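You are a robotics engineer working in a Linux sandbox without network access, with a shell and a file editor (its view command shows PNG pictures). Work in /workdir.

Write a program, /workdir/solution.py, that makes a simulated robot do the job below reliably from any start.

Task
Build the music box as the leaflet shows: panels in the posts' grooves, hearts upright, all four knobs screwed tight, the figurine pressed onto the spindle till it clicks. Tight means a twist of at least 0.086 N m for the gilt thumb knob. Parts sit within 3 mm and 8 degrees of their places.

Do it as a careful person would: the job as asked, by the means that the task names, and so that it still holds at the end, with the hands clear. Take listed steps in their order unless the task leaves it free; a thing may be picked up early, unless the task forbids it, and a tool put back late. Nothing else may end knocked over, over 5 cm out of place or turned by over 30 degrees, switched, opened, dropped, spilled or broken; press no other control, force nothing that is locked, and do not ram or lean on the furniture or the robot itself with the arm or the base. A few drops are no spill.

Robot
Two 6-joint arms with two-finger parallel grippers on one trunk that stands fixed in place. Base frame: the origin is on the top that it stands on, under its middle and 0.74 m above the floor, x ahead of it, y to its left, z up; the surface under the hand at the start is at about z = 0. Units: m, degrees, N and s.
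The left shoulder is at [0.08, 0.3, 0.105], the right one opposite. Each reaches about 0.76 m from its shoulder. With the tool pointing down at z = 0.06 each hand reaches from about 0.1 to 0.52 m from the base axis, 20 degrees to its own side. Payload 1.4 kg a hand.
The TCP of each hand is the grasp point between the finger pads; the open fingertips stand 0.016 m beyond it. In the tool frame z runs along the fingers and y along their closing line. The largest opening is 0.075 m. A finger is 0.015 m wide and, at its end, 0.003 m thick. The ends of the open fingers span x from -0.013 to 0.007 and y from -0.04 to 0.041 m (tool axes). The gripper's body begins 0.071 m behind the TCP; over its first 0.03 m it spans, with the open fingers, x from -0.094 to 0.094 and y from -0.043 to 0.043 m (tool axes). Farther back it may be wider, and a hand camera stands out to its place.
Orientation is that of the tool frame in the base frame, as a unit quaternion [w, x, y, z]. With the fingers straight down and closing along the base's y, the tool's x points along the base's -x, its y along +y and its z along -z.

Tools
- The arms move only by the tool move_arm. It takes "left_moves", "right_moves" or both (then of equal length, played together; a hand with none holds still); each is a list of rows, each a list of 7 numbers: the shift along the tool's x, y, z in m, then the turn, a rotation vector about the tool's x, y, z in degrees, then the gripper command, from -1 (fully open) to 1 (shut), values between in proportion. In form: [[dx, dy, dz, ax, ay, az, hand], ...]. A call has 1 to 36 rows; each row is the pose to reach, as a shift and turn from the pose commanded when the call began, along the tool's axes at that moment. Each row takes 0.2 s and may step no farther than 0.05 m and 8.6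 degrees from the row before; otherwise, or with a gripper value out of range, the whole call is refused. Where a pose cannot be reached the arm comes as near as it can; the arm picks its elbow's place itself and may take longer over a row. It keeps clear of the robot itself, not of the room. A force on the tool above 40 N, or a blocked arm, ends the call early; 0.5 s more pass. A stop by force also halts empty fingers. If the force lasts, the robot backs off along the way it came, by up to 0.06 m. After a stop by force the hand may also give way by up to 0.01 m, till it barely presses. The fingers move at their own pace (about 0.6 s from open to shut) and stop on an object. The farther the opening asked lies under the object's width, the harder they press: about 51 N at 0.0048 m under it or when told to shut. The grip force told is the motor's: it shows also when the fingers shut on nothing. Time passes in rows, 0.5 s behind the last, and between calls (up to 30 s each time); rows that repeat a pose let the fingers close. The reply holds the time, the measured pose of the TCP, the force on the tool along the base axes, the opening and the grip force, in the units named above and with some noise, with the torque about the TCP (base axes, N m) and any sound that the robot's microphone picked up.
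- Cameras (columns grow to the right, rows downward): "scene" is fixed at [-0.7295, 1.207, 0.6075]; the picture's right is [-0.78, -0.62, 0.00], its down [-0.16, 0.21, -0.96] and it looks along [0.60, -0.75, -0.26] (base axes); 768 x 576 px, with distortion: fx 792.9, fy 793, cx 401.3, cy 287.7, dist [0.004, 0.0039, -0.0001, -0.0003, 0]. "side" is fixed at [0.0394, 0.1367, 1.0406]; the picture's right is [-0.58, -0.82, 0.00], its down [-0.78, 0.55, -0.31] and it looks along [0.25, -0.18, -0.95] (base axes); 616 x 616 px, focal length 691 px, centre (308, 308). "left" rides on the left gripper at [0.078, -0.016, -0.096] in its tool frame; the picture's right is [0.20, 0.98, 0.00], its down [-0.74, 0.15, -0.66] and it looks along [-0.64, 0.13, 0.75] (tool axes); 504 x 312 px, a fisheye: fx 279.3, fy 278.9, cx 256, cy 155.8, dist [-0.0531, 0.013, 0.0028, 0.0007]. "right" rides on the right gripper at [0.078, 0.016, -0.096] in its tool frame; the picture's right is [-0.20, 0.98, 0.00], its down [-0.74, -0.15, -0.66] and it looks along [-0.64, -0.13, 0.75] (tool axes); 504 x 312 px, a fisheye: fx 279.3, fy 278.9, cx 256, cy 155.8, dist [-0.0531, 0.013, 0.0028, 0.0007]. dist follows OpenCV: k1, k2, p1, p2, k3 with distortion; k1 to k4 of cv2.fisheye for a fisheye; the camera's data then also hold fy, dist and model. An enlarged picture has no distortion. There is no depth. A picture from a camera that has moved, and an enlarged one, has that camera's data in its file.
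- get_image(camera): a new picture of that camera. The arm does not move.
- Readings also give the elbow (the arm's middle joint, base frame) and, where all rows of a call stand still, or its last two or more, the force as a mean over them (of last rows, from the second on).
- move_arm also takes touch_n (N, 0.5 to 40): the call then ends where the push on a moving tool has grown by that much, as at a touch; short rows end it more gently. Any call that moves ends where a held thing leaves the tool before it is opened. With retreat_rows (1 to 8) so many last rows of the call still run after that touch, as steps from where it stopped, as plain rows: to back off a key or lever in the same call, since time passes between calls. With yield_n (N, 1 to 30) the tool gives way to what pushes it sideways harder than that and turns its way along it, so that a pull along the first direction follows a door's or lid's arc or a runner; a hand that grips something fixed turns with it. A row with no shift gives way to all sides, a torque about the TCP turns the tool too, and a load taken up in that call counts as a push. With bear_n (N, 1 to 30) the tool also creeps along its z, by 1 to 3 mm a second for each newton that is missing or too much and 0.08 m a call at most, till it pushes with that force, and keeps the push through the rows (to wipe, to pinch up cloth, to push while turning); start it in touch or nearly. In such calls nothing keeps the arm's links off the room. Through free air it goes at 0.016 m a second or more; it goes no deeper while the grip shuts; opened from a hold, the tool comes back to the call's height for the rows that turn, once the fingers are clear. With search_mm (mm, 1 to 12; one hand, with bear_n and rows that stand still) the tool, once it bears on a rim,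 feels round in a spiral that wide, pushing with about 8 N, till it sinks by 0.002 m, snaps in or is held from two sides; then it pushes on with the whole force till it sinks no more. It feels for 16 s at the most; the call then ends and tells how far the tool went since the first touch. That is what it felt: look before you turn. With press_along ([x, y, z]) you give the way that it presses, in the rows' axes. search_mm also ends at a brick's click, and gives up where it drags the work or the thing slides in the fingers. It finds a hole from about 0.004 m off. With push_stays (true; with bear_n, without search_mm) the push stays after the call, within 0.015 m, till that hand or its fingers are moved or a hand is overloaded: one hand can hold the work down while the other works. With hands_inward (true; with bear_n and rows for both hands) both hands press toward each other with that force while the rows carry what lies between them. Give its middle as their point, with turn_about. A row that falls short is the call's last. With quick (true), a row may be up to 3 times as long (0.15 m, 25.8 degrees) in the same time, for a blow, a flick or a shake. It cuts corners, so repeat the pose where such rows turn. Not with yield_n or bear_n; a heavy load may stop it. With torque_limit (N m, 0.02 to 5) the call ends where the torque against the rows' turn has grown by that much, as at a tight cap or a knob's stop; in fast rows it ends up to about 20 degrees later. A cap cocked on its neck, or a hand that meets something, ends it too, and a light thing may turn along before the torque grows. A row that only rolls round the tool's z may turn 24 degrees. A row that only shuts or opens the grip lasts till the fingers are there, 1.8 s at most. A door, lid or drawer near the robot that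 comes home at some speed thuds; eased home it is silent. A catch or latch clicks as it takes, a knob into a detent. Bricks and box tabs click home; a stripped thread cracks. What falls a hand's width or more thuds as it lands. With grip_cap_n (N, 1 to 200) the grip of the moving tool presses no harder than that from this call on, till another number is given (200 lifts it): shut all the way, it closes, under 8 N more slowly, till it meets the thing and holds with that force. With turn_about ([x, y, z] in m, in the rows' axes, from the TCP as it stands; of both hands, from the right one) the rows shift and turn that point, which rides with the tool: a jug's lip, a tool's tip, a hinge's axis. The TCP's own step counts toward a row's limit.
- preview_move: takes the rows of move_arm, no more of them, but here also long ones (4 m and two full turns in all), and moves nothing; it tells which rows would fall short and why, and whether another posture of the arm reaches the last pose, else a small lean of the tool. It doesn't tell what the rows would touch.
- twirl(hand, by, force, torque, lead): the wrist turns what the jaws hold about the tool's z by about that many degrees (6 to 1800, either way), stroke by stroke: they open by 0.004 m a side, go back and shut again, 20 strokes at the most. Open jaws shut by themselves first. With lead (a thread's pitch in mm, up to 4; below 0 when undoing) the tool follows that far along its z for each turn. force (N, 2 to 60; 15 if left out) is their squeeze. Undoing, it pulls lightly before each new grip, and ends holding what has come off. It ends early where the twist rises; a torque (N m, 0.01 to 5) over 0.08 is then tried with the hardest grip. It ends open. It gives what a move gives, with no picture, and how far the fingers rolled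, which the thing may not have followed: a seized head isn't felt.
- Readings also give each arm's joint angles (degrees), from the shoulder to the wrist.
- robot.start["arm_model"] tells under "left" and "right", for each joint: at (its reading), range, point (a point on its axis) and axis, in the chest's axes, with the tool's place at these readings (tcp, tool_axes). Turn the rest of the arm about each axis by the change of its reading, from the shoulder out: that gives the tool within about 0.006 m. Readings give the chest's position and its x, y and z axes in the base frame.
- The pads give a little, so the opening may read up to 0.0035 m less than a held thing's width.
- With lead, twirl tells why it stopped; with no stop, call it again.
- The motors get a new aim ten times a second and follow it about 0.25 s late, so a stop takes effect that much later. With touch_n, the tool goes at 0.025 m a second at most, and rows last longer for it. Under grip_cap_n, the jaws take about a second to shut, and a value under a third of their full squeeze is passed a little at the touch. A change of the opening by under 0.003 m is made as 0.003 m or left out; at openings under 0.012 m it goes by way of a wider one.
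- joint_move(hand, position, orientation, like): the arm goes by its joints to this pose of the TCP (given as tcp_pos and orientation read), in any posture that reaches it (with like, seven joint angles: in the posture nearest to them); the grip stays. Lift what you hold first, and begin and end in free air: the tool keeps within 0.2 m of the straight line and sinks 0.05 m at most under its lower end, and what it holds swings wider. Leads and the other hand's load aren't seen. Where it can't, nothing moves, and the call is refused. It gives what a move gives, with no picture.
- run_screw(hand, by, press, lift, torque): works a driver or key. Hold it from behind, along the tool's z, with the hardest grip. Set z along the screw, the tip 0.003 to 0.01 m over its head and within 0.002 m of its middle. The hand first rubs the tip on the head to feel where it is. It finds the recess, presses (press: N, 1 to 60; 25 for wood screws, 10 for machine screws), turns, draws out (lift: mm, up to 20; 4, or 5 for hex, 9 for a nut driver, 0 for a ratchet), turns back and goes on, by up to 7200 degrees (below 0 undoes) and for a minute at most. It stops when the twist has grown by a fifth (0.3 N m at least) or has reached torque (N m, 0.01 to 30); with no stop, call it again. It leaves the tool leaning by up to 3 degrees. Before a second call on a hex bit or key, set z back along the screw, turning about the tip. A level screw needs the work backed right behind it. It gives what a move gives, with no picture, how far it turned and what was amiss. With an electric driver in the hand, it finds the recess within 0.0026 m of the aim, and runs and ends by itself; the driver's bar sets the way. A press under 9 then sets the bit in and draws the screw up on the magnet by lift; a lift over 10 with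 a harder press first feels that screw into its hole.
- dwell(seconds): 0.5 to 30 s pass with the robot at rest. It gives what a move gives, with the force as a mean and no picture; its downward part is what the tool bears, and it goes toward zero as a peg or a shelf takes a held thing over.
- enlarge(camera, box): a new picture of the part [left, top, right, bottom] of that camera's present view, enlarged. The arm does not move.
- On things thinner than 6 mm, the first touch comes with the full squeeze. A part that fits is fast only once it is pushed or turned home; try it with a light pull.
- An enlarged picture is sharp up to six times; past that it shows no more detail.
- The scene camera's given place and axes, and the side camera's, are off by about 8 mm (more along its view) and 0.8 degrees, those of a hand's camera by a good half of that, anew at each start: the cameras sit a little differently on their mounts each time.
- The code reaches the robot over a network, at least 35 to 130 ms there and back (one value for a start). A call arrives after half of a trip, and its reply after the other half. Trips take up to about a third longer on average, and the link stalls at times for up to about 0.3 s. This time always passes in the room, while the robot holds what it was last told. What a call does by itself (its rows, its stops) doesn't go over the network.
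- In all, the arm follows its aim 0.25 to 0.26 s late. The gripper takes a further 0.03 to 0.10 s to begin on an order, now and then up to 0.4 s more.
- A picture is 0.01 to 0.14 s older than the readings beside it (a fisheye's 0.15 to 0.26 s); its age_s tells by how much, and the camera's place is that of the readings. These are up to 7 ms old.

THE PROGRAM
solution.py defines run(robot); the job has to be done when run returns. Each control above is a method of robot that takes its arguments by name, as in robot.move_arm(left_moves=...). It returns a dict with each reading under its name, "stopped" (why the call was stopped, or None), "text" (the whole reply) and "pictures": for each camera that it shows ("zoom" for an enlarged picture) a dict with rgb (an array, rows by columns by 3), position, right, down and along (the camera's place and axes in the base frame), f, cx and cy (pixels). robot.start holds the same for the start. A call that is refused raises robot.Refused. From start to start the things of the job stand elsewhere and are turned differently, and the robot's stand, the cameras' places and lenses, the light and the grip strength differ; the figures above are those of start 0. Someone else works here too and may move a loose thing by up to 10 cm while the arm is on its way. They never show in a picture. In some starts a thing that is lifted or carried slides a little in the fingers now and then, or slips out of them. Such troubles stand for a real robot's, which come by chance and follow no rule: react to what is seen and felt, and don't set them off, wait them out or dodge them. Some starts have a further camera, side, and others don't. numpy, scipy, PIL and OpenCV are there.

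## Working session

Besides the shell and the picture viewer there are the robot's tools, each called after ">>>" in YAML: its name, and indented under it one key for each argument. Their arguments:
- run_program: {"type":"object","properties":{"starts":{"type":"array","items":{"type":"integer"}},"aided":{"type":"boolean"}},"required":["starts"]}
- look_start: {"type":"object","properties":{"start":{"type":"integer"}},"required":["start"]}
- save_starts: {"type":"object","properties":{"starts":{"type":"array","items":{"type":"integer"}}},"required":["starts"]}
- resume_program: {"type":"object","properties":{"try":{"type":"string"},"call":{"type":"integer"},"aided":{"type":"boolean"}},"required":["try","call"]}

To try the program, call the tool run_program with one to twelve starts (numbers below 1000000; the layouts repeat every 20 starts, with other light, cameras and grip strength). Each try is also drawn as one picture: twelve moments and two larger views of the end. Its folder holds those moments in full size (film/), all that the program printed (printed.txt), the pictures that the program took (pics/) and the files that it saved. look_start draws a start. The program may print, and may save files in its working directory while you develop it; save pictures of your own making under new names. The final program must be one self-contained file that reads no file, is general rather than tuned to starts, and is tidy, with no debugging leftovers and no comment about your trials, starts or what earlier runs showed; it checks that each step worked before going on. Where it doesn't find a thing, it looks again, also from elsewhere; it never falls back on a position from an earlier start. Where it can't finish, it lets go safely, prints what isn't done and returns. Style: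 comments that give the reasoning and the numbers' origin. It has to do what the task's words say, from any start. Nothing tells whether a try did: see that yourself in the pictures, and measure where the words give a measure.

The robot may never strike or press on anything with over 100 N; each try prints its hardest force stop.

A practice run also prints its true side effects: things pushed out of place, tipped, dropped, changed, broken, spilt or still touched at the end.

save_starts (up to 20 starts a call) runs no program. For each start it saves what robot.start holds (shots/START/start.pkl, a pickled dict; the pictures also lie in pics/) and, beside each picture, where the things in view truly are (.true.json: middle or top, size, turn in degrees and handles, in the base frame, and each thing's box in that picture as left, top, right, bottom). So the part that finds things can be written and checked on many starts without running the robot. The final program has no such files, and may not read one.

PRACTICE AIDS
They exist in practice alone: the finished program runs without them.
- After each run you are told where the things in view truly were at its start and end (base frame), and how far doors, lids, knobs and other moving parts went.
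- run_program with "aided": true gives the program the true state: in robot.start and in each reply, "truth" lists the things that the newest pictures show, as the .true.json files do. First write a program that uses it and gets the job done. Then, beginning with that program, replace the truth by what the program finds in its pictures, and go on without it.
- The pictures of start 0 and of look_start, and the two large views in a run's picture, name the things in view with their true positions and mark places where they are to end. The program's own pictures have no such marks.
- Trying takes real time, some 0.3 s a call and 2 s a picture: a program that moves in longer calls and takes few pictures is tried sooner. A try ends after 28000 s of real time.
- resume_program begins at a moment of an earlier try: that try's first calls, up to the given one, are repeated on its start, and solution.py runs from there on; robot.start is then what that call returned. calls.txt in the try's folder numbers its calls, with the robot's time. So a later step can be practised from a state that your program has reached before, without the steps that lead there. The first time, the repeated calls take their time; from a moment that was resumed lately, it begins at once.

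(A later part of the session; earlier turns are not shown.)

```bash
cd /workdir; cat src/d_shape.py src/e_parts.py
```

```text
# ---------------------------------------------------------------------------------------------
# Shapes. A solid is a stack of rings (in mm) with a colour; a shape is a few solids.

GREEN, BRASS, CREAM, PINK, RED, DARK, OTHER = range(7)


def oblong(x, y, corner=0.0):
    """A rectangle's outline with rounded corners, anticlockwise."""
    a = (np.arange(4)[:, None] + np.linspace(0, 1, 6 if corner else 1)) * np.pi / 2
    middles = np.array([[1, 1], [-1, 1], [-1, -1], [1, -1]]) * (x / 2 - corner, y / 2 - corner)
    return (middles[:, None] + corner * np.stack([np.cos(a), np.sin(a)], -1)).reshape(-1, 2)


def prism(outline, low, high, chamfer=0.0, at=(0, 0)):
    outline = np.asarray(outline, float)
    n = unit(np.roll(outline, -1, 0) - outline) @ np.array([[0, -1], [1, 0]])
    before = np.roll(n, 1, 0)
    inner = outline - chamfer * (n + before) / (1 + (n * before).sum(1, keepdims=True))
    layers = [(inner, low), (outline, low + chamfer), (outline, high - chamfer), (inner, high)]
    return np.array([np.c_[ring + at, np.full(len(ring), z)] for ring, z in layers[::1 if chamfer else 3]])


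def lathe(*profile, at=(0, 0), sides=32):
    """A round solid from (radius, z) or (radius along x, radius along y, z), bottom first."""
    a = np.arange(sides) * 2 * np.pi / sides
    return np.array([np.c_[p[0] * np.cos(a) + at[0], p[-2] * np.sin(a) + at[1], np.full(sides, p[-1])]
                     for p in profile])


def hole(radius, z, at=(0, 0)):
    """A hole's mouth, as a flat disc just clear of the face that it lies in."""
    return lathe((radius, z - 0.03), (radius, z + 0.03), at=at, sides=16)


class Shape:
    """Faces for hiding, points on edges for fitting, and points on faces for colour and room."""

    def __init__(self, *solids, spacing=2.0):
        self.solids = [rings * MM for _, rings in solids]
        faces, edges = [], []
        for (colour, _), rings in zip(solids, self.solids):
            ends = [np.broadcast_to(r.mean(0), r[None].shape) for r in (rings[0], rings[-1])]
            a = np.concatenate([ends[0], rings, ends[1]])
            b = np.roll(a, -1, 1)
            quads = np.stack([a[:-1], b[:-1], b[1:], a[1:]], 2)
            n = np.cross(quads[:, :, 2] - quads[:, :, 0], quads[:, :, 3] - quads[:, :, 1])
            n[[0, -1]] = n[[0, -1]].sum(1, keepdims=True)
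            n = unit(n)
            faces.append((quads.reshape(-1, 4, 3), n.reshape(-1, 3), np.full(n.size // 3, colour)))
            edges.append(np.stack([a[1:-1], b[1:-1], n[:-1], n[1:]], 2).reshape(-1, 4, 3))
            edges.append(np.stack([a[1:-2], a[2:-1], n[1:-1], np.roll(n, 1, 1)[1:-1]], 2).reshape(-1, 4, 3))
        self.quads, self.normals, colours = (np.concatenate(part) for part in zip(*faces))
        self.corners = np.concatenate([rings.reshape(-1, 3) for rings in self.solids])
        self.middle = (self.corners.min(0) + self.corners.max(0)) / 2
        self.radius = norm(self.corners - self.middle).max()

        edges = np.concatenate(edges)
        edges = edges[norm(edges[:, 1] - edges[:, 0]) > 0.2 * MM]
        count = np.ceil(norm(edges[:, 1] - edges[:, 0]) / (spacing * MM)).astype(int)
        share = np.concatenate([(np.arange(c) + 0.5) / c for c in count])[:, None]
        start, end, self.left, self.right = np.moveaxis(np.repeat(edges, count, 0), 1, 0)
        self.edge, self.run = start + share * (end - start), (end - start) / np.repeat(count, count)[:, None]
        self.sharp = (self.left * self.right).sum(1) < np.cos(40 * DEG)

        bend = np.cumsum(norm(self.run) * norm(self.left - self.right))
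        self.outer = np.searchsorted(bend, (np.arange(70) + 0.5) / 70 * bend[-1])  # likely on the outline

        # Evenly by area, at low-discrepancy places within the faces.
        q = self.quads
        area = np.cumsum(norm(np.cross(q[:, 2] - q[:, 0], q[:, 3] - q[:, 1])))
        k = np.arange(400) + 0.5
        face = np.searchsorted(area, k * 0.6180340 % 1 * area[-1])
        s, t = (k * 0.7548777 % 1)[:, None], (k * 0.5698403 % 1)[:, None]
        q = q[face]
        t = np.where(norm(q[:, 1:2] - q[:, :1]) < 1e-9, t ** 0.5, t)
        t = np.where(norm(q[:, 3:] - q[:, 2:3]) < 1e-9, t ** 2, t)
        self.skin = (1 - t) * ((1 - s) * q[:, 0] + s * q[:, 1]) + t * ((1 - s) * q[:, 3] + s * q[:, 2])
        self.skin_normal, self.skin_colour = self.normals[face], colours[face]

    def hides(self, T, eye, points, slack=0.4 * MM):
        """Which world points this shape, at pose T, hides from the eye."""
        back = inv(T)
        eye, points = apply(back, eye[None])[0], apply(back, points)
        rays, to_middle = points - eye, self.middle - eye
        length = norm(rays)
        near = (norm(np.cross(rays, to_middle)) < self.radius * length) & (length > norm(to_middle) - self.radius)
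        hidden = np.zeros(len(points), bool)
        if near.any():
            quads = self.quads - eye
            offset = (quads[:, 0] * self.normals).sum(1)
            quads, normals, offset = quads[offset < 0], self.normals[offset < 0], offset[offset < 0]
            rays = rays[near].astype(np.float32)
            behind = rays @ normals.T.astype(np.float32) < offset - slack
            for k in range(4):
                behind &= rays @ np.cross(quads[:, k], quads[:, k - 1]).T.astype(np.float32) >= 0
            hidden[near] = behind.any(1)
        return hidden


def unhidden(view, points, things):
    """Which points the view shows, given (shape, pose) pairs that may stand in the way."""
    shown = view.inside(view.project(points), 3)
    for shape, T in things:
        shown[shown] = ~shape.hides(T, view.eye, points[shown])
    return shown


def edge_matches(view, shape, T, others, reach):
    """For the edge points that the view shows: their places on the shape, their weights, the
    lines' normals in the picture, and the picture's edges within `reach` across each line."""
    to_eye = apply(inv(T), view.eye[None])[0] - shape.edge
    left, right = (shape.left * to_eye).sum(1) > 0, (shape.right * to_eye).sum(1) > 0
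    # Outlines count fully; creases may show no contrast, and count less.
    kind = (left != right) + 0.4 * (left & right & shape.sharp)
    index = np.flatnonzero(kind)
    index = index[unhidden(view, apply(T, shape.edge[index]), [(shape, T), *others])]
    uv = view.project(apply(T, shape.edge[index]))
    run = view.project(apply(T, shape.edge[index] + shape.run[index])) - uv
    along = unit(run)
    across = along @ np.array([[0, 1], [-1, 0]])
    scale = view.f / max(norm(apply(T, shape.middle[None])[0] - view.eye), 0.05)
    half = int(np.clip(reach * scale + 3, 4, 45))
    steps = np.arange(-half - 1, half + 2)
    line = uv[:, None] + across[:, None] * steps[:, None]
    gx, gy = sample(view.slope[0], line), sample(view.slope[1], line)
    normal = norm(gx * across[:, None, :1] + gy * across[:, None, 1:])
    skew = norm(gx * along[:, None, :1] + gy * along[:, None, 1:])
    a, b, c = normal[:, :-2], normal[:, 1:-1], normal[:, 2:]
    place = steps[1:-1] + np.clip(0.5 * (c - a) / np.maximum(2 * b - a - c, 1e-6), -0.5, 0.5)
    strength = np.maximum(b - 1.5 * skew[:, 1:-1], 0) * (b >= a) * (b > c) * sample(view.gain, line[:, 1:-1])
    place += (uv * across).sum(1, keepdims=True)
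    return shape.edge[index], kind[index] * norm(run), across, place, strength ** 2 / (1 + strength ** 2), scale


def fit(shape, T, views, doubt, reach=None):
    """Moves a shape till its edges lie on the edges in the views, each given with the things that
    may hide it there. `doubt` is the covariance of the prior pose, about the shape's middle.
    Gives the pose and the share of the shown edges that were found."""
    centred = pose(p=shape.middle)
    prior = T = T @ centred
    stay = np.linalg.inv(doubt)
    reach = reach or 2 * np.sqrt(np.diag(doubt)[:3].max())
    for width in np.geomspace(max(reach, 0.6 * MM), 0.5 * MM, 2 + int(np.log2(max(reach / MM, 1)))):
        matches = [edge_matches(view, shape, T @ inv(centred), others, 1.5 * width) for view, others in views]
        for blur in width * np.array([0.6, 0.5, 0.4, 0.3]):
            H, pull, found, shown = stay.copy(), stay @ gap(T, prior), 0, 0
            for (view, _), (points, weight, across, place, strength, scale) in zip(views, matches):
                world = apply(T, points - shape.middle)
                uv, depth = view.project(world), (world - view.eye) @ view.T[:3, 2]
                off = place - (uv * across).sum(1, keepdims=True)
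                sigma = max(blur * scale, 0.7)
                likely = strength * np.exp(-0.5 * (off / sigma) ** 2)
                total = likely.sum(1)
                sure = total / (total + 0.15)
                plane = np.c_[across * view.f, -((uv - view.centre) * across).sum(1)] @ view.T[:3, :3].T
                J = np.c_[plane, np.cross(world - T[:3, 3], plane)] / depth[:, None]
                # Some 12 pixels of edge count as one measurement; the model is good to 0.15 mm.
                w = weight * sure / 12 / (0.5 * sigma ** 2 + (0.15 * MM * scale) ** 2)
                H += J.T @ (J * w[:, None])
                pull += J.T @ (w * (likely * off).sum(1) / np.maximum(total, 1e-9))
                near = strength * np.exp(-0.5 * (off / max(0.3 * MM * scale, 0.9)) ** 2)
                found, shown = found + weight @ near.max(1), shown + weight.sum()
            T = nudged(T, np.linalg.solve(H, pull))
    return T @ inv(centred), found / (shown + 20)

# ---------------------------------------------------------------------------------------------
# The kit. All sizes are in mm and were measured in close pictures against the board's grid.
# A part's frame lies in the middle of its underside, with z up as it is built in.

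CORNERS = np.array([[1, 1], [1, -1], [-1, -1], [-1, 1]])
RODS = CORNERS * (36, 48)
FLOOR, ROD_TOP, PIN_TOP = 31, 91.2, 40.2
POST_FOOT = FLOOR - 3  # the posts stand in shallow pockets
DECK_FOOT = POST_FOOT + 50
SPINDLE_TOP = FLOOR + 71


def grips(width, centre, beyond, leans, headings=(0, 180), cost=0.0, axes=pose()):
    """Tool poses on a part. The jaws close across `centre`, and the fingertips reach `beyond` it.
    The tool leans about the closing line; at lean 0 it comes down the z of `axes`. `cost` counts
    against using the grip in the box."""
    heading, lean = np.array(list(itertools.product(headings, leans))).T * DEG
    T = axes @ spin(2, heading, np.array(centre) * MM) @ spin(1, lean) @ DOWN @ pose(p=(0, 0, (beyond - 16) * MM))
    return T, np.full(len(T), width * MM), np.full(len(T), cost)


def every(step, end=180):
    return np.arange(-end, min(end + 1, 180), step)


class Kind:
    """A kind of part: its shape, its telling colour, the orientations in which it rests, the
    turns about its middle after which it looks much the same, or is the same, and its grips."""

    def __init__(self, name, shape, colour, rests, lookalikes, holds, twin=None):
        self.name, self.shape, self.colour = name, shape, colour
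        self.telling = shape.skin[shape.skin_colour == colour]
        self.round = len(lookalikes) == 1
        centred = pose(p=shape.middle)
        self.lookalikes = centred @ np.array(lookalikes) @ inv(centred)
        self.twins = centred @ np.array([pose()] if twin is None else [pose(), twin]) @ inv(centred)
        self.rests = [self.grounded(R) for R in rests]
        self.stable = np.array([self.grounded(R @ turn @ twin) for R in rests
                                for turn in self.lookalikes for twin in self.twins])
        self.grips, self.widths, self.costs = (np.concatenate(part) for part in zip(*holds))

    def grounded(self, T):
        """The pose shifted till the part's middle is over the origin and it touches z = 0."""
        return moved(T, -np.r_[apply(T, self.shape.middle[None])[0, :2], apply(T, self.shape.corners)[:, 2].min()])

    def nearest_rest(self, T):
        return self.stable[(self.stable[:, 2, :3] @ T[2, :3]).argmax()]


HALF_TURN = spin(2, np.pi)


def lying(tilt, rolls):
    return list(spin(1, tilt * DEG) @ spin(2, np.array(rolls) * DEG))


def panel(name, length, *stand):
    # The edges are bare wood; the heart is printed on both faces, point down, on a cream disc.
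    a = np.arange(24) * np.pi / 12
    heart = np.c_[11.4 * np.sin(-a) ** 3, 24.2 + 9.5 * np.cos(a) - 3 * np.cos(2 * a) - 2 * np.cos(3 * a)]
    marks = [(colour, rings[..., [0, 2, 1]] * (1, -1, 1)) for y in (-1, 1) for colour, rings in
             ((OTHER, lathe((16.2, y * 2.03 - 0.02), (16.2, y * 2.03 + 0.02), at=(0, 23.4), sides=24)),
              (RED, prism(heart, y * 2.08 - 0.02, y * 2.08 + 0.02)))]
    shape = Shape((PINK, prism(oblong(length, 4), 0, 46)), *marks, *stand)
    shape.skin_colour[abs(shape.skin_normal[:, 1]) < 0.5] = OTHER
    if stand:
        return Kind(name, shape, RED, [pose()], [pose()], [grips(4, (0, 0, 36), 8, [0])])
    # One that has fallen flat is pinched by its edges, with the fingertips just over the board, and
    # stood on its foot or, being too long for the jaws, first on its end.
    edgewise = [(46, length / 2, spin(1, side * 90 * DEG, (0, 0, 23 * MM))) for side in (1, -1)] + [(length, 46, pose())]
    pinches = [grips(width, (0, 0, top - 8), beyond, (lean, -lean), (90, 270), np.inf, axes)
               for width, top, axes in edgewise if width < 70 for lean, beyond in ((50, -3.4), (90, 1.3))]
    return Kind(name, shape, RED, [pose(), spin(0, 90 * DEG), spin(1, 90 * DEG)], [pose(), spin(1, np.pi)],
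                [grips(4, (0, 0, 38), 7, every(7.5, 45)), *pinches], HALF_TURN)


QUARTERS = (0, 90, 180, 270)
MOVEMENT = Kind('movement', Shape(
    (BRASS, prism(oblong(60, 38, 3.6), 0, 3.9, 0.4)), *[(OTHER, hole(2.6, 3.9, (x, 0))) for x in (-25.2, 25.2)],
    (BRASS, lathe((13, 3.9), (13, 22.1), (12.1, 23))), (OTHER, lathe((2.5, 23), (2.5, 70), (1.5, 71), sides=16)),
    (DARK, prism(oblong(6.2, 29.6), 3.9, 15.9, at=(16.6, 0))), (OTHER, prism(oblong(6.2, 29.6), 3.9, 15.9, at=(-16.6, 0)))),
    BRASS, [pose()], lying(0, (0, 180)), [grips(26, (0, 0, 16), 6, every(7.5, 30))])
POST = Kind('post', Shape(
    (GREEN, prism([(-10, -10), (10, -10), (10, -2.35), (5.5, -2.35), (5.5, 2.35), (10, 2.35), (10, 10), (2.35, 10),
                   (2.35, 5.5), (-2.35, 5.5), (-2.35, 10), (-10, 10)], 0, 50, 0.7)),
    (OTHER, hole(3, 50)), (OTHER, hole(3, 0))),
    GREEN, [pose(), *lying(90, [0])], lying(0, QUARTERS),
    [grips(20, (0, 0, z), 7, np.array(leans), QUARTERS) for z, leans in
     ((34, every(10, 80)), (25, (-90, 90)), (16, 180 + every(10, 80)))], pose(rot(np.pi * unit(EX + EY))))
LONG_PANEL, SHORT_PANEL = panel('long panel', 84), panel('short panel', 60)
DECK = Kind('deck', Shape(
    (CREAM, prism(oblong(126, 102, 8), 0, 5, 0.6)), *[(OTHER, hole(3.1, 5, at[::-1])) for at in RODS],
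    (CREAM, lathe((21.9, 5), (21.9, 15.7), (21.1, 16.5))), (OTHER, hole(3.9, 16.5)), spacing=3),
    CREAM, [pose()], lying(0, (0, 90)), [grips(43.8, (0, 0, 11), 3, every(7.5, 30), every(15))], HALF_TURN)
KNOB = Kind('knob', Shape((BRASS, lathe((7, 0), (7, 7), (9.5, 7.05), (9.9, 7.5), (9.9, 16), (8.3, 18), (5.4, 19.3), (2, 20)))),
            BRASS, [pose(), *lying(90, [0]), *lying(180, [0])], [pose()],
            # At a lean of -15 degrees the wrist's middle is over the knob, so mainly the wrist turns it;
            # -25 reaches farther. The other grips stand up a knob that has fallen over.
            [grips(19.8, (0, 0, 11.5), 5, [-15, -25], [0]),
             grips(19.8, (0, 0, 11.5), 4, [-142, -90, -52, 52, 90, 142], cost=np.inf)])
FIGURINE = Kind('figurine', Shape(
    (PINK, lathe((19.2, 0), (20, 0.8), (20, 10.2), (19.2, 11))), (OTHER, hole(2.8, 0)),
    (CREAM, lathe((16.4, 11), (16.6, 15), (15.2, 21), (13, 27), (9.7, 32), (8.2, 6.2, 34), (7.9, 6.2, 39), (9.4, 6.9, 45),
                  (11.8, 7.5, 51), (12.8, 6.4, 56), (10.7, 5, 59.5), (5.6, 4, 61), (4, 3.5, 63), sides=24))),
    PINK, [pose(), *lying(100, [0])], lying(0, (0, 45, 90, 135)),
    [grips(40, (0, 0, 6), 3.5, every(7.5, 15), every(15)),
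     grips(40, (0, 0, 8), 2.5, [side * lean for side in (1, -1) for lean in (55, 60, 65, 75, 85, 100, 115)], every(15), 0.5)], HALF_TURN)

PLINTH = Shape(
    (CREAM, prism(oblong(108.8, 132.8, 7.2), 18, 25.4)), (CREAM, prism(oblong(105.6, 129.6, 6.2), 25.4, FLOOR, 0.6)),
    *[(BRASS, lathe((2.4, FLOOR), (2.4, ROD_TOP - 1.3), (1.5, ROD_TOP), at=at, sides=12)) for at in RODS],
    *[(BRASS, lathe((1.9, FLOOR), (1.9, PIN_TOP - 1.4), (0.8, PIN_TOP), at=(0, y), sides=12)) for y in (-25, 25)],
    *[(CREAM, prism(oblong(21.2, 21.2), FLOOR, FLOOR + 0.03, at=at)) for at in RODS],
    *[(OTHER, prism(oblong(9, 111.3), 18, 26, at=(x, 0))) for x in (-59.2, 59.2)],
    *[(OTHER, prism(oblong(87.7, 9), 18, 26, at=(0, y))) for y in (-71.2, 71.2)], spacing=3)
STAND_SOLID = OTHER, prism(oblong(110, 22), -0.4, 10.6)
STAND = Shape(STAND_SOLID, spacing=4)
IN_STAND = {LONG_PANEL: panel('long panel', 84, STAND_SOLID), SHORT_PANEL: panel('short panel', 60, STAND_SOLID)}
LEAFLET_FOOT, LEAFLET_HALF = 0.178, 0.21  # an A3 sheet that leans back by 30 degrees, behind the board

# A finger's sections: z, x from and to, and its inner and outer face from the jaw's opening.
FINGER = np.array([(-66, -88, 7, 3.4, 27), (-56, -84, 7, 3.4, 26), (-48, -66, 7, 2.9, 22), (-38, -55, 7, 2.4, 17),
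                   (-26, -43.7, 7, 1.7, 13), (-12, -30.6, 6.6, 1, 8), (-4, -24, 6.6, 0.5, 5.8), (15.5, -5.5, 6.3, -0.5, 2.9)])


@functools.lru_cache(None)
def finger_shape(opening_mm):
    """Both fingers, 0.7 mm stouter than they are: what lies next to their outline is not used."""
    half = opening_mm / 2
    return Shape(*[(DARK, np.array([[(x, y, z + 0.7) for x, y in ((x1 + 0.7, y1), (x0 - 0.7, y1), (x0 - 0.7, y0), (x1 + 0.7, y0))]
                                    for z, x0, x1, inner, outer in FINGER
                                    for y0, y1 in [sorted((side * (half + inner - 0.7), side * (half + outer + 0.7)))]]))
                   for side in (1, -1)], spacing=50)


@functools.lru_cache(None)
def hand_points(opening_mm):
    """Points on the fingers, on the body with the camera (the data sheet's box), and on the wrist."""
    points = []
    for z in (16, 12, 7, 1, -6, -14, -23, -33, -44, -56):
        x0, x1, inner, outer = (np.interp(z, FINGER[:, 0], FINGER[:, k]) for k in range(1, 5))
        points += itertools.product(np.linspace(x0, x1, int((x1 - x0) / (6 if z > -20 else 12)) + 2),
                                    np.outer((1, -1), opening_mm / 2 + np.array([inner, outer])).ravel(), [z])
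    points += itertools.product(np.linspace(-94, 94, 15), np.linspace(-43, 43, 7), [-68])
    points += itertools.product((-94, -44, 0, 50, 100), (-45, 0, 45), (-100, -125))
    points += [(-44 + 42 * np.cos(a), 42 * np.sin(a), z) for a in every(45) * DEG for z in (-160, -200, -250)]
    return np.array(points) * MM
```

```bash
cd /workdir; cat src/f_room.py src/g_find.py
```

```text
# ---------------------------------------------------------------------------------------------
# Room to move. Everything is approached from above, so a map of heights is enough.

CELL = 2 * MM
MAP_ORIGIN, MAP_SIZE = np.array([-0.5, -0.9]), np.array([500, 900])
MAP_X, MAP_Y = (MAP_ORIGIN[k] + (np.arange(MAP_SIZE[k]) + 0.5) * CELL for k in (0, 1))
CLOSE, WIDE = 2 * MM, 14 * MM  # margins: where the fingers work, and on the way
SAFE_HEIGHT = 85 * MM  # over a post or the figurine that stands on the board


def ground(p):
    return np.where((abs(p[..., :2]) < MAT_HALF).all(-1), MAT_Z, 0.0)


class Room:
    def __init__(self, heights, things):
        self.heights = heights.copy()
        for shape, T in things:
            for rings in shape.solids:
                corners = apply(T, rings.reshape(-1, 3))
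                cells = np.int32(((corners[:, :2] - MAP_ORIGIN) / CELL - 0.5)[:, ::-1] * 16)
                x, y, w, h = cv2.boundingRect(cells // 16)
                patch = self.heights[max(y, 0):y + h + 1, max(x, 0):x + w + 1]
                top = np.zeros_like(patch)
                if patch.size:
                    cv2.fillConvexPoly(top, cv2.convexHull(cells - np.int32([max(x, 0), max(y, 0)]) * 16),
                                       float(corners[:, 2].max()), cv2.LINE_8, 4)
                np.maximum(patch, top, out=patch)
        self.grown = {}

    def clearance(self, points, margin):
        """The points' heights above whatever lies within `margin` of them sideways."""
        if margin not in self.grown:
            size = 2 * int(round(margin / CELL)) + 1
            self.grown[margin] = cv2.dilate(self.heights, cv2.getStructuringElement(cv2.MORPH_ELLIPSE, (size, size)))
        cell = np.clip(((points[..., :2] - MAP_ORIGIN) / CELL).astype(int), 0, MAP_SIZE - 1)
        return points[..., 2] - self.grown[margin][cell[..., 0], cell[..., 1]]

    def spare(self, T, points, margin):
        """Per tool pose: by how much all points clear the margin; below zero they do not."""
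        return self.clearance(apply(T, points), margin).min(-1) - 0.6 * margin


def route(arm, goal, room, points, rng):
    """Joint angles to pass on the way to `goal`, or None: the straight way if it has room, else
    the best of some hundred ways over two raised or random postures."""
    start = arm.link
    ends = arm.frames(np.array([start, goal]))[6]
    # An end may lie within a margin; the way then has to leave it within the first centimetres.
    inside = np.minimum(room.spare(ends, points, CLOSE), 0) - 0.5 * MM
    folded = min(room_to_self(start), 0) - 5 * MM
    travel = np.array([1, 1, 1, 0.7, 0.6, 0.4])

    def cost(way):
        way = np.array([start, *way])
        lengths = abs(np.diff(way, axis=0) * travel).max(1)
        q = np.vstack([np.linspace(a, b, int(n / (1.2 * DEG)) + 2) for a, b, n in zip(way, way[1:], lengths)])
        T = arm.frames(q)[6]
        floor = (inside * (norm(T[:, None, :3, 3] - ends[:, :3, 3]) < 0.05)).min(1)
        if (room_to_self(q[::4]).min() < folded
                or any((room.spare(T[::n], points, CLOSE) < floor[::n]).any() for n in (4, 1))):
            return np.inf, np.inf
        # A loose part may have been moved since it was seen, so low flight counts as cramped too.
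        under_way = norm(T[:, None, :2, 3] - ends[:, :2, 3]).min(1) > 0.04
        low = np.clip((SAFE_HEIGHT - apply(T, points)[..., 2].min(1)) / 0.05, 0, 1) * under_way
        cramped = np.clip(-room.spare(T, points, WIDE) / WIDE, 0, 1).sum() + 0.5 * low.sum()
        return lengths.sum() + 0.25 * cramped, cramped

    best, (least, cramped) = [goal], cost([goal])
    for k in range(400):
        if cramped < 0.5 or (k > 60 and np.isfinite(least)):
            break
        rise = rng.uniform(0, 0.09, 2)
        raised = arm.solve(moved(ends, np.c_[rng.normal(0, k * 0.2 * MM, (2, 2)), rise]))
        raised = np.where(raised[:, 2:3] < WORKING_ELBOW, swung(np.array([start, goal]), rise), raised)
        raised += rng.normal(0, min(k, 150) * 0.1 * DEG, (2, 6)) * (k % 2)
        way = [*np.clip(raised, LOW + 2 * DEG, HIGH - 2 * DEG), goal]
        if min(q[2] for q in way) > PASSING_ELBOW and (trial := cost(way))[0] < least:
            best, (least, cramped) = way, trial
    return best if np.isfinite(least) else None


def viewpoints(arm, point, distance, room, points, rng, avoid=(), steep=55 * DEG):
    """Postures, the best first, in which the camera sees a point from about this distance and
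    elevation, clear of the fingers and from another side than the eyes in `avoid`."""
    n = 6000
    outward = np.arctan2(*(point - arm.x[:3])[1::-1])
    R = (spin(2, outward + rng.normal(0, 0.3, n)) @ spin(1, -rng.uniform(-25, 55, n) * DEG)
         @ spin(0, rng.normal(0, 0.2, n)) @ spin(2, rng.uniform(-125, 125, n) * DEG) @ DOWN)
    # The fingertips show near the picture's middle; the part above them is free.
    ray = unit(np.c_[rng.uniform(-0.25, 0.25, n), rng.uniform(-0.55, -0.25, n), np.ones(n)])
    reach = distance * rng.uniform(0.85, 1.6, n)
    camera = arm.camera_on_tool()
    T = pose(p=point - apply(R, apply(camera, ray * reach[:, None])[:, None])[:, 0]) @ R
    q = arm.solve(T)
    back = unit((T @ camera)[:, :3, 3] - point)
    cost = (2 * abs(np.log(reach / distance)) + abs(np.arcsin(back[:, 2]) - steep) * 1.5
            + 0.4 * abs(q - arm.link).max(1))
    for eye in avoid:
        cost += 3 * np.maximum(45 * DEG - angle_between(back, eye - point), 0)
    order = np.argsort(cost)
    order = order[slack(q[order]) > 4 * DEG][:1200]
    sight = point + back[order, None] * np.linspace(0.02, 0.8 * distance, 30)[:, None]
    cost = cost[order] + 1.5 * (room.clearance(sight, CLOSE).min(1, initial=1) < 0)
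    cost[room.spare(T[order], points, WIDE) < 0] = np.inf
    return [q[order[k]] for k in np.argsort(cost)[:8] if np.isfinite(cost[k])]

# ---------------------------------------------------------------------------------------------
# Finding parts: colour proposes poses, and edges fix and confirm them.

SURE, LIKELY, DOUBTFUL = 0.45, 0.36, 0.25  # a well seen part scores 0.45 to 0.7, lookalikes in the clutter less


def tints(view):
    """Per pixel, how well it suits each colour. Colours are taken relative to the board's blue,
    which removes the camera's cast; `rosy` does not change between warm and cool light."""
    if view.tints is None:
        r, g, b = np.moveaxis(np.log(view.soft + 2) - view.board_colour, -1, 0)
        yellow = g - b
        rosy = r - g - yellow / 2

        def over(x, limit, ramp):
            return np.clip((x - limit) / ramp + 0.5, 0, 1)

        # Shadows are lit by the wooden table, so cream and green turn yellower where they are dark.
        shade = np.clip(0.3 - g, 0, 1)
        warm = over(yellow, 0.14, 0.1)
        view.tints = warm * 0.25 + 0.75 * np.float32([
            over(-rosy, -0.045, 0.05) * over(yellow, 0.22, 0.1) * over(0.15 * shade - yellow, -0.62, 0.2),
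            over(-rosy, -0.09, 0.06) * over(yellow, 0.55, 0.25),
            over(rosy, 0.04, 0.04) * over(-rosy, -0.2, 0.06) * warm * over(0.2 * shade - yellow, -0.31, 0.1)
            * over(g, -0.6, 0.4),
            over(rosy, 0.19, 0.08), over(rosy, 0.72, 0.25), over(-g, 0.45, 0.6),
            0.3 + 0.7 * warm * over(g, -0.6, 0.6)])
    return view.tints


def fingers_in(view):
    return finger_shape(round(view.width / MM)), view.tool


def clear_of_fingers(view):
    if view.clear is None:
        shape, T = fingers_in(view)
        view.clear = np.ones(view.blue.shape, np.float32)
        for quad in view.project(apply(T, shape.quads)):
            cv2.fillConvexPoly(view.clear, np.int32(np.clip(quad, -4000, 4000)), 0)
    return view.clear


def nearness(view, points):
    """A view's say about points: it falls off with their distance."""
    return np.clip((0.42 - norm(points - view.eye)) / 0.15, 0, 1)


def colour_score(shape, T, views, count=70):
    """Per pose, the share of the shape's facing surface that shows its colour."""
    points, normals = apply(T, shape.skin[:count]), shape.skin_normal[:count] @ np.swapaxes(T[..., :3, :3], -1, -2)
    good = total = 0
    for view, others in views:
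        uv = view.project(points)
        weight = np.maximum((unit(view.eye - points) * normals).sum(-1), 0) * nearness(view, points)
        weight = weight * sample(clear_of_fingers(view), uv)
        if others:
            weight = weight * unhidden(view, points, others)
        for colour in set(shape.skin_colour[:count]):
            mine = shape.skin_colour[:count] == colour
            good = good + (weight[..., mine] * sample(tints(view)[colour], uv[..., mine, :])).sum(-1)
        total = total + weight.sum(-1)
    return good / (total + 0.015 * count)


def spill(shape, T, views, colour):
    """Per pose, how much of a colour shows just outside the shape's outline."""
    k = shape.outer
    R = np.swapaxes(T[..., :3, :3], -1, -2)
    points, left, right = apply(T, shape.edge[k]), shape.left[k] @ R, shape.right[k] @ R
    seen = total = 0
    for view, _ in views:
        ray = unit(view.eye - points)
        out = unit(np.cross(ray, shape.run[k] @ R))
        uv = view.project(points + out * np.sign((out * (left + right)).sum(-1, keepdims=True)) * 0.12 * shape.radius)
        weight = ((ray * left).sum(-1) * (ray * right).sum(-1) < 0) * sample(clear_of_fingers(view), uv)
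        seen, total = seen + (weight * sample(tints(view)[colour], uv)).sum(-1), total + weight.sum(-1)
    return seen / (total + 1)


def showing(views, point, things, most=4):
    """The views that show a point best, each with the things that may hide it."""
    def merit(view):
        uv = view.project(point + 12 * MM * np.vstack([np.eye(3), -np.eye(3)]))
        return sample(clear_of_fingers(view), uv).mean() * nearness(view, point) * view.f / norm(point - view.eye)

    close = [(shape, T) for shape, T in things if norm(apply(T, shape.middle[None])[0] - point) < shape.radius + 0.15]
    return [(view, [fingers_in(view), *close]) for view in sorted(views, key=merit)[::-1][:most] if merit(view) > 0]


def groove_turns(T, views):
    """By how many quarter turns a post's grooves lie otherwise than at the pose T. A groove's edges
    are faint, but along the middle of its face, and as a notch in the ends, the brightness differs
    by a fifth or more from that on both sides; on a plain face it does so by 3 % at most."""
    across = np.linspace(-7.5, 7.5, 21)
    middle, sides = abs(across) < 2.7, abs(across) > 3.7
    faces = [(EX, 10, np.linspace(4, 46, 16), 1), (EZ, np.linspace(6.5, 8.8, 4), 50, 0.6), (-EZ, np.linspace(6.5, 8.8, 4), 0, 0.6)]
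    grooved = np.zeros(4)
    for (view, others), (k, turned), (normal, x, z, weight) in itertools.product(views, enumerate(T @ POST.lookalikes), faces):
        strips = apply(turned, np.stack(np.broadcast_arrays(np.c_[x], across, np.c_[z]), -1) * MM)
        shown = unhidden(view, strips, others).all(1)
        if shown.any() and unit(view.eye - strips.mean((0, 1))) @ turned[:3, :3] @ normal > 0.1:
            profile = sample(view.light, view.project(strips[shown])).mean(0)
            profile = profile - np.polyval(np.polyfit(across[sides], profile[sides], 1), across)
            contrast = np.sqrt(np.mean(profile[middle] ** 2)) - np.sqrt(np.mean(profile[sides] ** 2))
            grooved[k] += weight * shown.mean() * np.clip(contrast / 0.1 - 1, -1, 1)
    return int(np.argmax(grooved + np.roll(grooved, -1) + (0.5, 0, 0, 0)))


def comb_turns(T, views):
    """Whether a movement lies half a turn from the pose T. The comb mirrors its surroundings and may
    be as dark as the block, but its teeth, 2 mm apart, make its top three times as rough or more."""
    top = np.stack(np.broadcast_arrays(np.c_[np.linspace(-18, -15.3, 4)], np.arange(-13, 13.1, 0.25), 15.9), -1) * MM
    toothed = np.zeros(2)
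    for (view, others), (k, turned) in itertools.product(views, enumerate(T @ MOVEMENT.lookalikes)):
        strips = apply(turned, top)
        shown = unhidden(view, strips, [(MOVEMENT.shape, T), *others]).all(0)
        shown = shown[:-8] & shown[4:-4] & shown[8:]
        if shown.any():
            profile = sample(view.light, view.project(strips)).mean(0)
            roughness = np.median(abs(profile[:-8] - 2 * profile[4:-4] + profile[8:])[shown])
            resolved = np.clip(view.f / norm(view.eye - T[:3, 3]) * MM - 1, 0, 1)  # from 1 to 2 pixels per mm
            toothed[k] += shown.mean() * np.clip(roughness / 0.15 - 1, -resolved, 1)
    return int(toothed[1] > toothed[0] + 0.1)


FINE_MARKS = {POST: groove_turns, MOVEMENT: comb_turns}


def confirm(kind, T, views, doubt, reach=None):
    """Fits a pose and scores it by edges and colour together, from 0 to 1."""
    T, edges = fit(kind.shape, T, views, doubt, reach)
    if kind in FINE_MARKS and edges > DOUBTFUL and (turns := FINE_MARKS[kind](T, views)):
        T, edges = fit(kind.shape, T @ kind.lookalikes[turns], views, doubt, 1.5 * MM)
    own = [(view, [(kind.shape, T), *others]) for view, others in views]
    return edges * colour_score(kind.shape, T, own, 200), T


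def laid_flat(kind, T):
    """The pose nearest to T in which the part rests flat on the board or table."""
    middle = apply(T, kind.shape.middle[None])[0]
    R = rot(np.cross(T[:3, :3] @ kind.nearest_rest(T)[2, :3], EZ)) @ T[:3, :3]
    return moved(kind.grounded(pose(R)), np.r_[middle[:2], ground(middle)])


def best_fit(kind, T, views, doubt, turned=True):
    """Fits a loose part that is within `doubt` mm of T: resting flat, as most do, and free to lean.
    It may also try the turns that change the part's looks only a little: they tell its front."""
    flat, results = laid_flat(kind, T), []
    if norm(apply(flat, kind.shape.corners) - apply(T, kind.shape.corners)).max() < 9 * MM:
        covariance = in_axes(np.eye(3), (doubt, doubt, 0.4), (0.7, 0.7, 3 * doubt))
        score, found = confirm(kind, flat, views, covariance)
        results.append((score + 0.04, found, covariance))
    covariance = in_axes(np.eye(3), [doubt] * 3, [3 * doubt] * 3)
    results.append((*confirm(kind, T, views, covariance), covariance))
    _, T, covariance = max(results, key=lambda result: result[0])
    turns = kind.lookalikes if turned and kind not in FINE_MARKS else kind.lookalikes[:1]
    results = [confirm(kind, T @ turn, views, covariance, 1.5 * MM) for turn in turns]
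    score, T = max(results, key=lambda result: result[0] + 0.02 * (result is results[0]))
    # One picture leaves the distance in doubt, but nothing lies below the table.
    corners = apply(T, kind.shape.corners)
    return score, moved(T, max(ground(corners).min() - corners[:, 2].min() - 1 * MM, 0) * EZ)


def spots(kind, views, things, floor, around, radius):
    """Places, the likeliest first, where the views agree on a patch of a kind's colour."""
    step = 4 * MM
    x, y = np.meshgrid(np.arange(-0.32, 0.24, step), np.arange(-0.66, 0.52, step), indexing='ij')
    size = np.sort(np.ptp(kind.telling, axis=0))[1]
    places = np.stack([x, y, -floor.clearance(np.stack([x, y, 0 * x], -1), 0)], -1)
    votes = 0
    for height in {round(apply(R, kind.telling)[:, 2].mean(), 3) for R in kind.rests}:
        points = places + height * EZ
        good = total = 0
        for view in views:
            uv = view.project(points)
            weight = nearness(view, points) * sample(clear_of_fingers(view), uv)
            good, total = good + weight * np.maximum(sample(tints(view)[kind.colour], uv) - 0.25, 0), total + weight
        agreed = good / (total + 0.2)
        patch, surround = (cv2.GaussianBlur(agreed, (0, 0), k * size / step) for k in (0.2, 0.8))
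        votes = np.maximum(votes, patch - surround)
    votes *= np.hypot(x - around[0], y - around[1]) < radius
    votes *= (x < LEAFLET_FOOT) | (abs(y) > LEAFLET_HALF + 0.04)
    while votes.max() > 0.04:
        best = np.unravel_index(votes.argmax(), votes.shape)
        spot = places[best] + 0.015 * EZ
        if not covered(spot, things):
            yield spot
        votes *= np.hypot(x - x[best], y - y[best]) > 0.7 * size


def guesses(kind, spot, views, room, rng):
    """Per way of resting, the poses near a spot that suit the colours best. A random search that
    lets each pose down on what lies under it, so parts may also lean on an edge."""
    shape, size = kind.shape, np.ptp(kind.telling, axis=0).max() / 2
    touch = np.vstack([shape.corners[::len(shape.corners) // 60 + 1], shape.skin[:60]])
    views = [(view, []) for view, _ in views[:3]]
    upright = [R for R in kind.rests if R[2, 2] > 0.9]
    for rests in (upright, [R for R in kind.rests if R[2, 2] <= 0.9]):
        if not rests:
            continue
        T = spin(2, rng.uniform(-np.pi, np.pi, 500), spot) @ np.array(rests)[rng.integers(len(rests), size=500)]
        T = moved(T, rng.normal(0, 0.5 * size, (500, 3)))
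        for scale in (1, 0.6, 0.4, 0.25, 0.15):
            T = moved(T, -room.clearance(apply(T, touch), 0).min(1)[:, None] * EZ)
            astray = norm(apply(T, kind.telling).mean(1)[:, :2] - spot[:2]) > size + 6 * MM
            best = T[np.argsort(astray + 0.5 * spill(shape, T, views, kind.colour) - colour_score(shape, T, views))[:25]]
            T = np.repeat(best, 10, 0)
            step = rng.normal(size=(250, 6)) * spread(0.4 * size, 25 * DEG) * scale
            step[:, 3:5] *= (rng.random((250, 1)) < 0.3) * (rests is not upright)
            step[::10] = 0
            T = nudged(T @ pose(p=shape.middle), step) @ pose(p=-shape.middle)
        yield best[0]
        apart = norm(apply(best, shape.corners[::7]) - apply(best[0], shape.corners[::7])).max(1)
        if len(kind.lookalikes) > 1 or kind.colour == RED:
            yield best[np.argmax(apart > 0.5 * shape.radius)]


def covered(point, things):
    """Whether a point lies in the box of a known part, which then is what was seen there."""
    return any((abs(apply(inv(T), point[None]) - shape.middle) < np.ptp(shape.corners, axis=0) / 2 + 2 * MM).all()
               for shape, T in things if shape not in (PLINTH, STAND, DECK.shape))


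def search(family, count, views, things, room, rng, around=(0, 0), radius=1.0):
    """Up to `count` parts that are not among the things yet, as (score, pose, kind). The kinds of
    a family look so much alike that only the last fit tells them apart."""
    things, sure, unsure, first = list(things), [], [], family[0]

    def new(T):
        afloat = abs(room.clearance(apply(T, first.shape.corners), 0).min()) > 12 * MM
        return not afloat and not covered(apply(T, first.shape.middle[None])[0], things)

    # The guesses are random, so the likeliest spots that are left get further chances.
    rounds = [itertools.islice(spots(first, views, things, room, around, radius), n) for n in (2 * count + 24, 6, 4, 4, 3, 3)]
    for spot in itertools.chain(*rounds):
        seen = showing(views, spot, things)
        rough = [confirm(first, T, seen, np.diag(spread(3 * MM, 12 * DEG) ** 2), 0.2 * first.shape.radius)
                 for T in guesses(first, spot, seen, room, rng) if new(T) and colour_score(first.shape, T, seen) > 0.45]
        if rough:
            T = max(rough, key=lambda result: result[0])[1]
            seen = showing(views, apply(T, first.shape.middle[None])[0], things)
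            found = score, T, kind = max(((*best_fit(kind, T, seen, 2), kind) for kind in family),
                                         key=lambda result: result[0])
            if score > SURE and new(T):
                sure.append(found)
                things.append((kind.shape, T))
            elif score > DOUBTFUL:
                unsure.append(found)
        if len(sure) == count:
            break
    for score, T, kind in sorted(unsure, key=lambda result: -result[0]):
        if len(sure) < count and new(T):
            sure.append((score, T, kind))
            things.append((kind.shape, T))
    return sure
```

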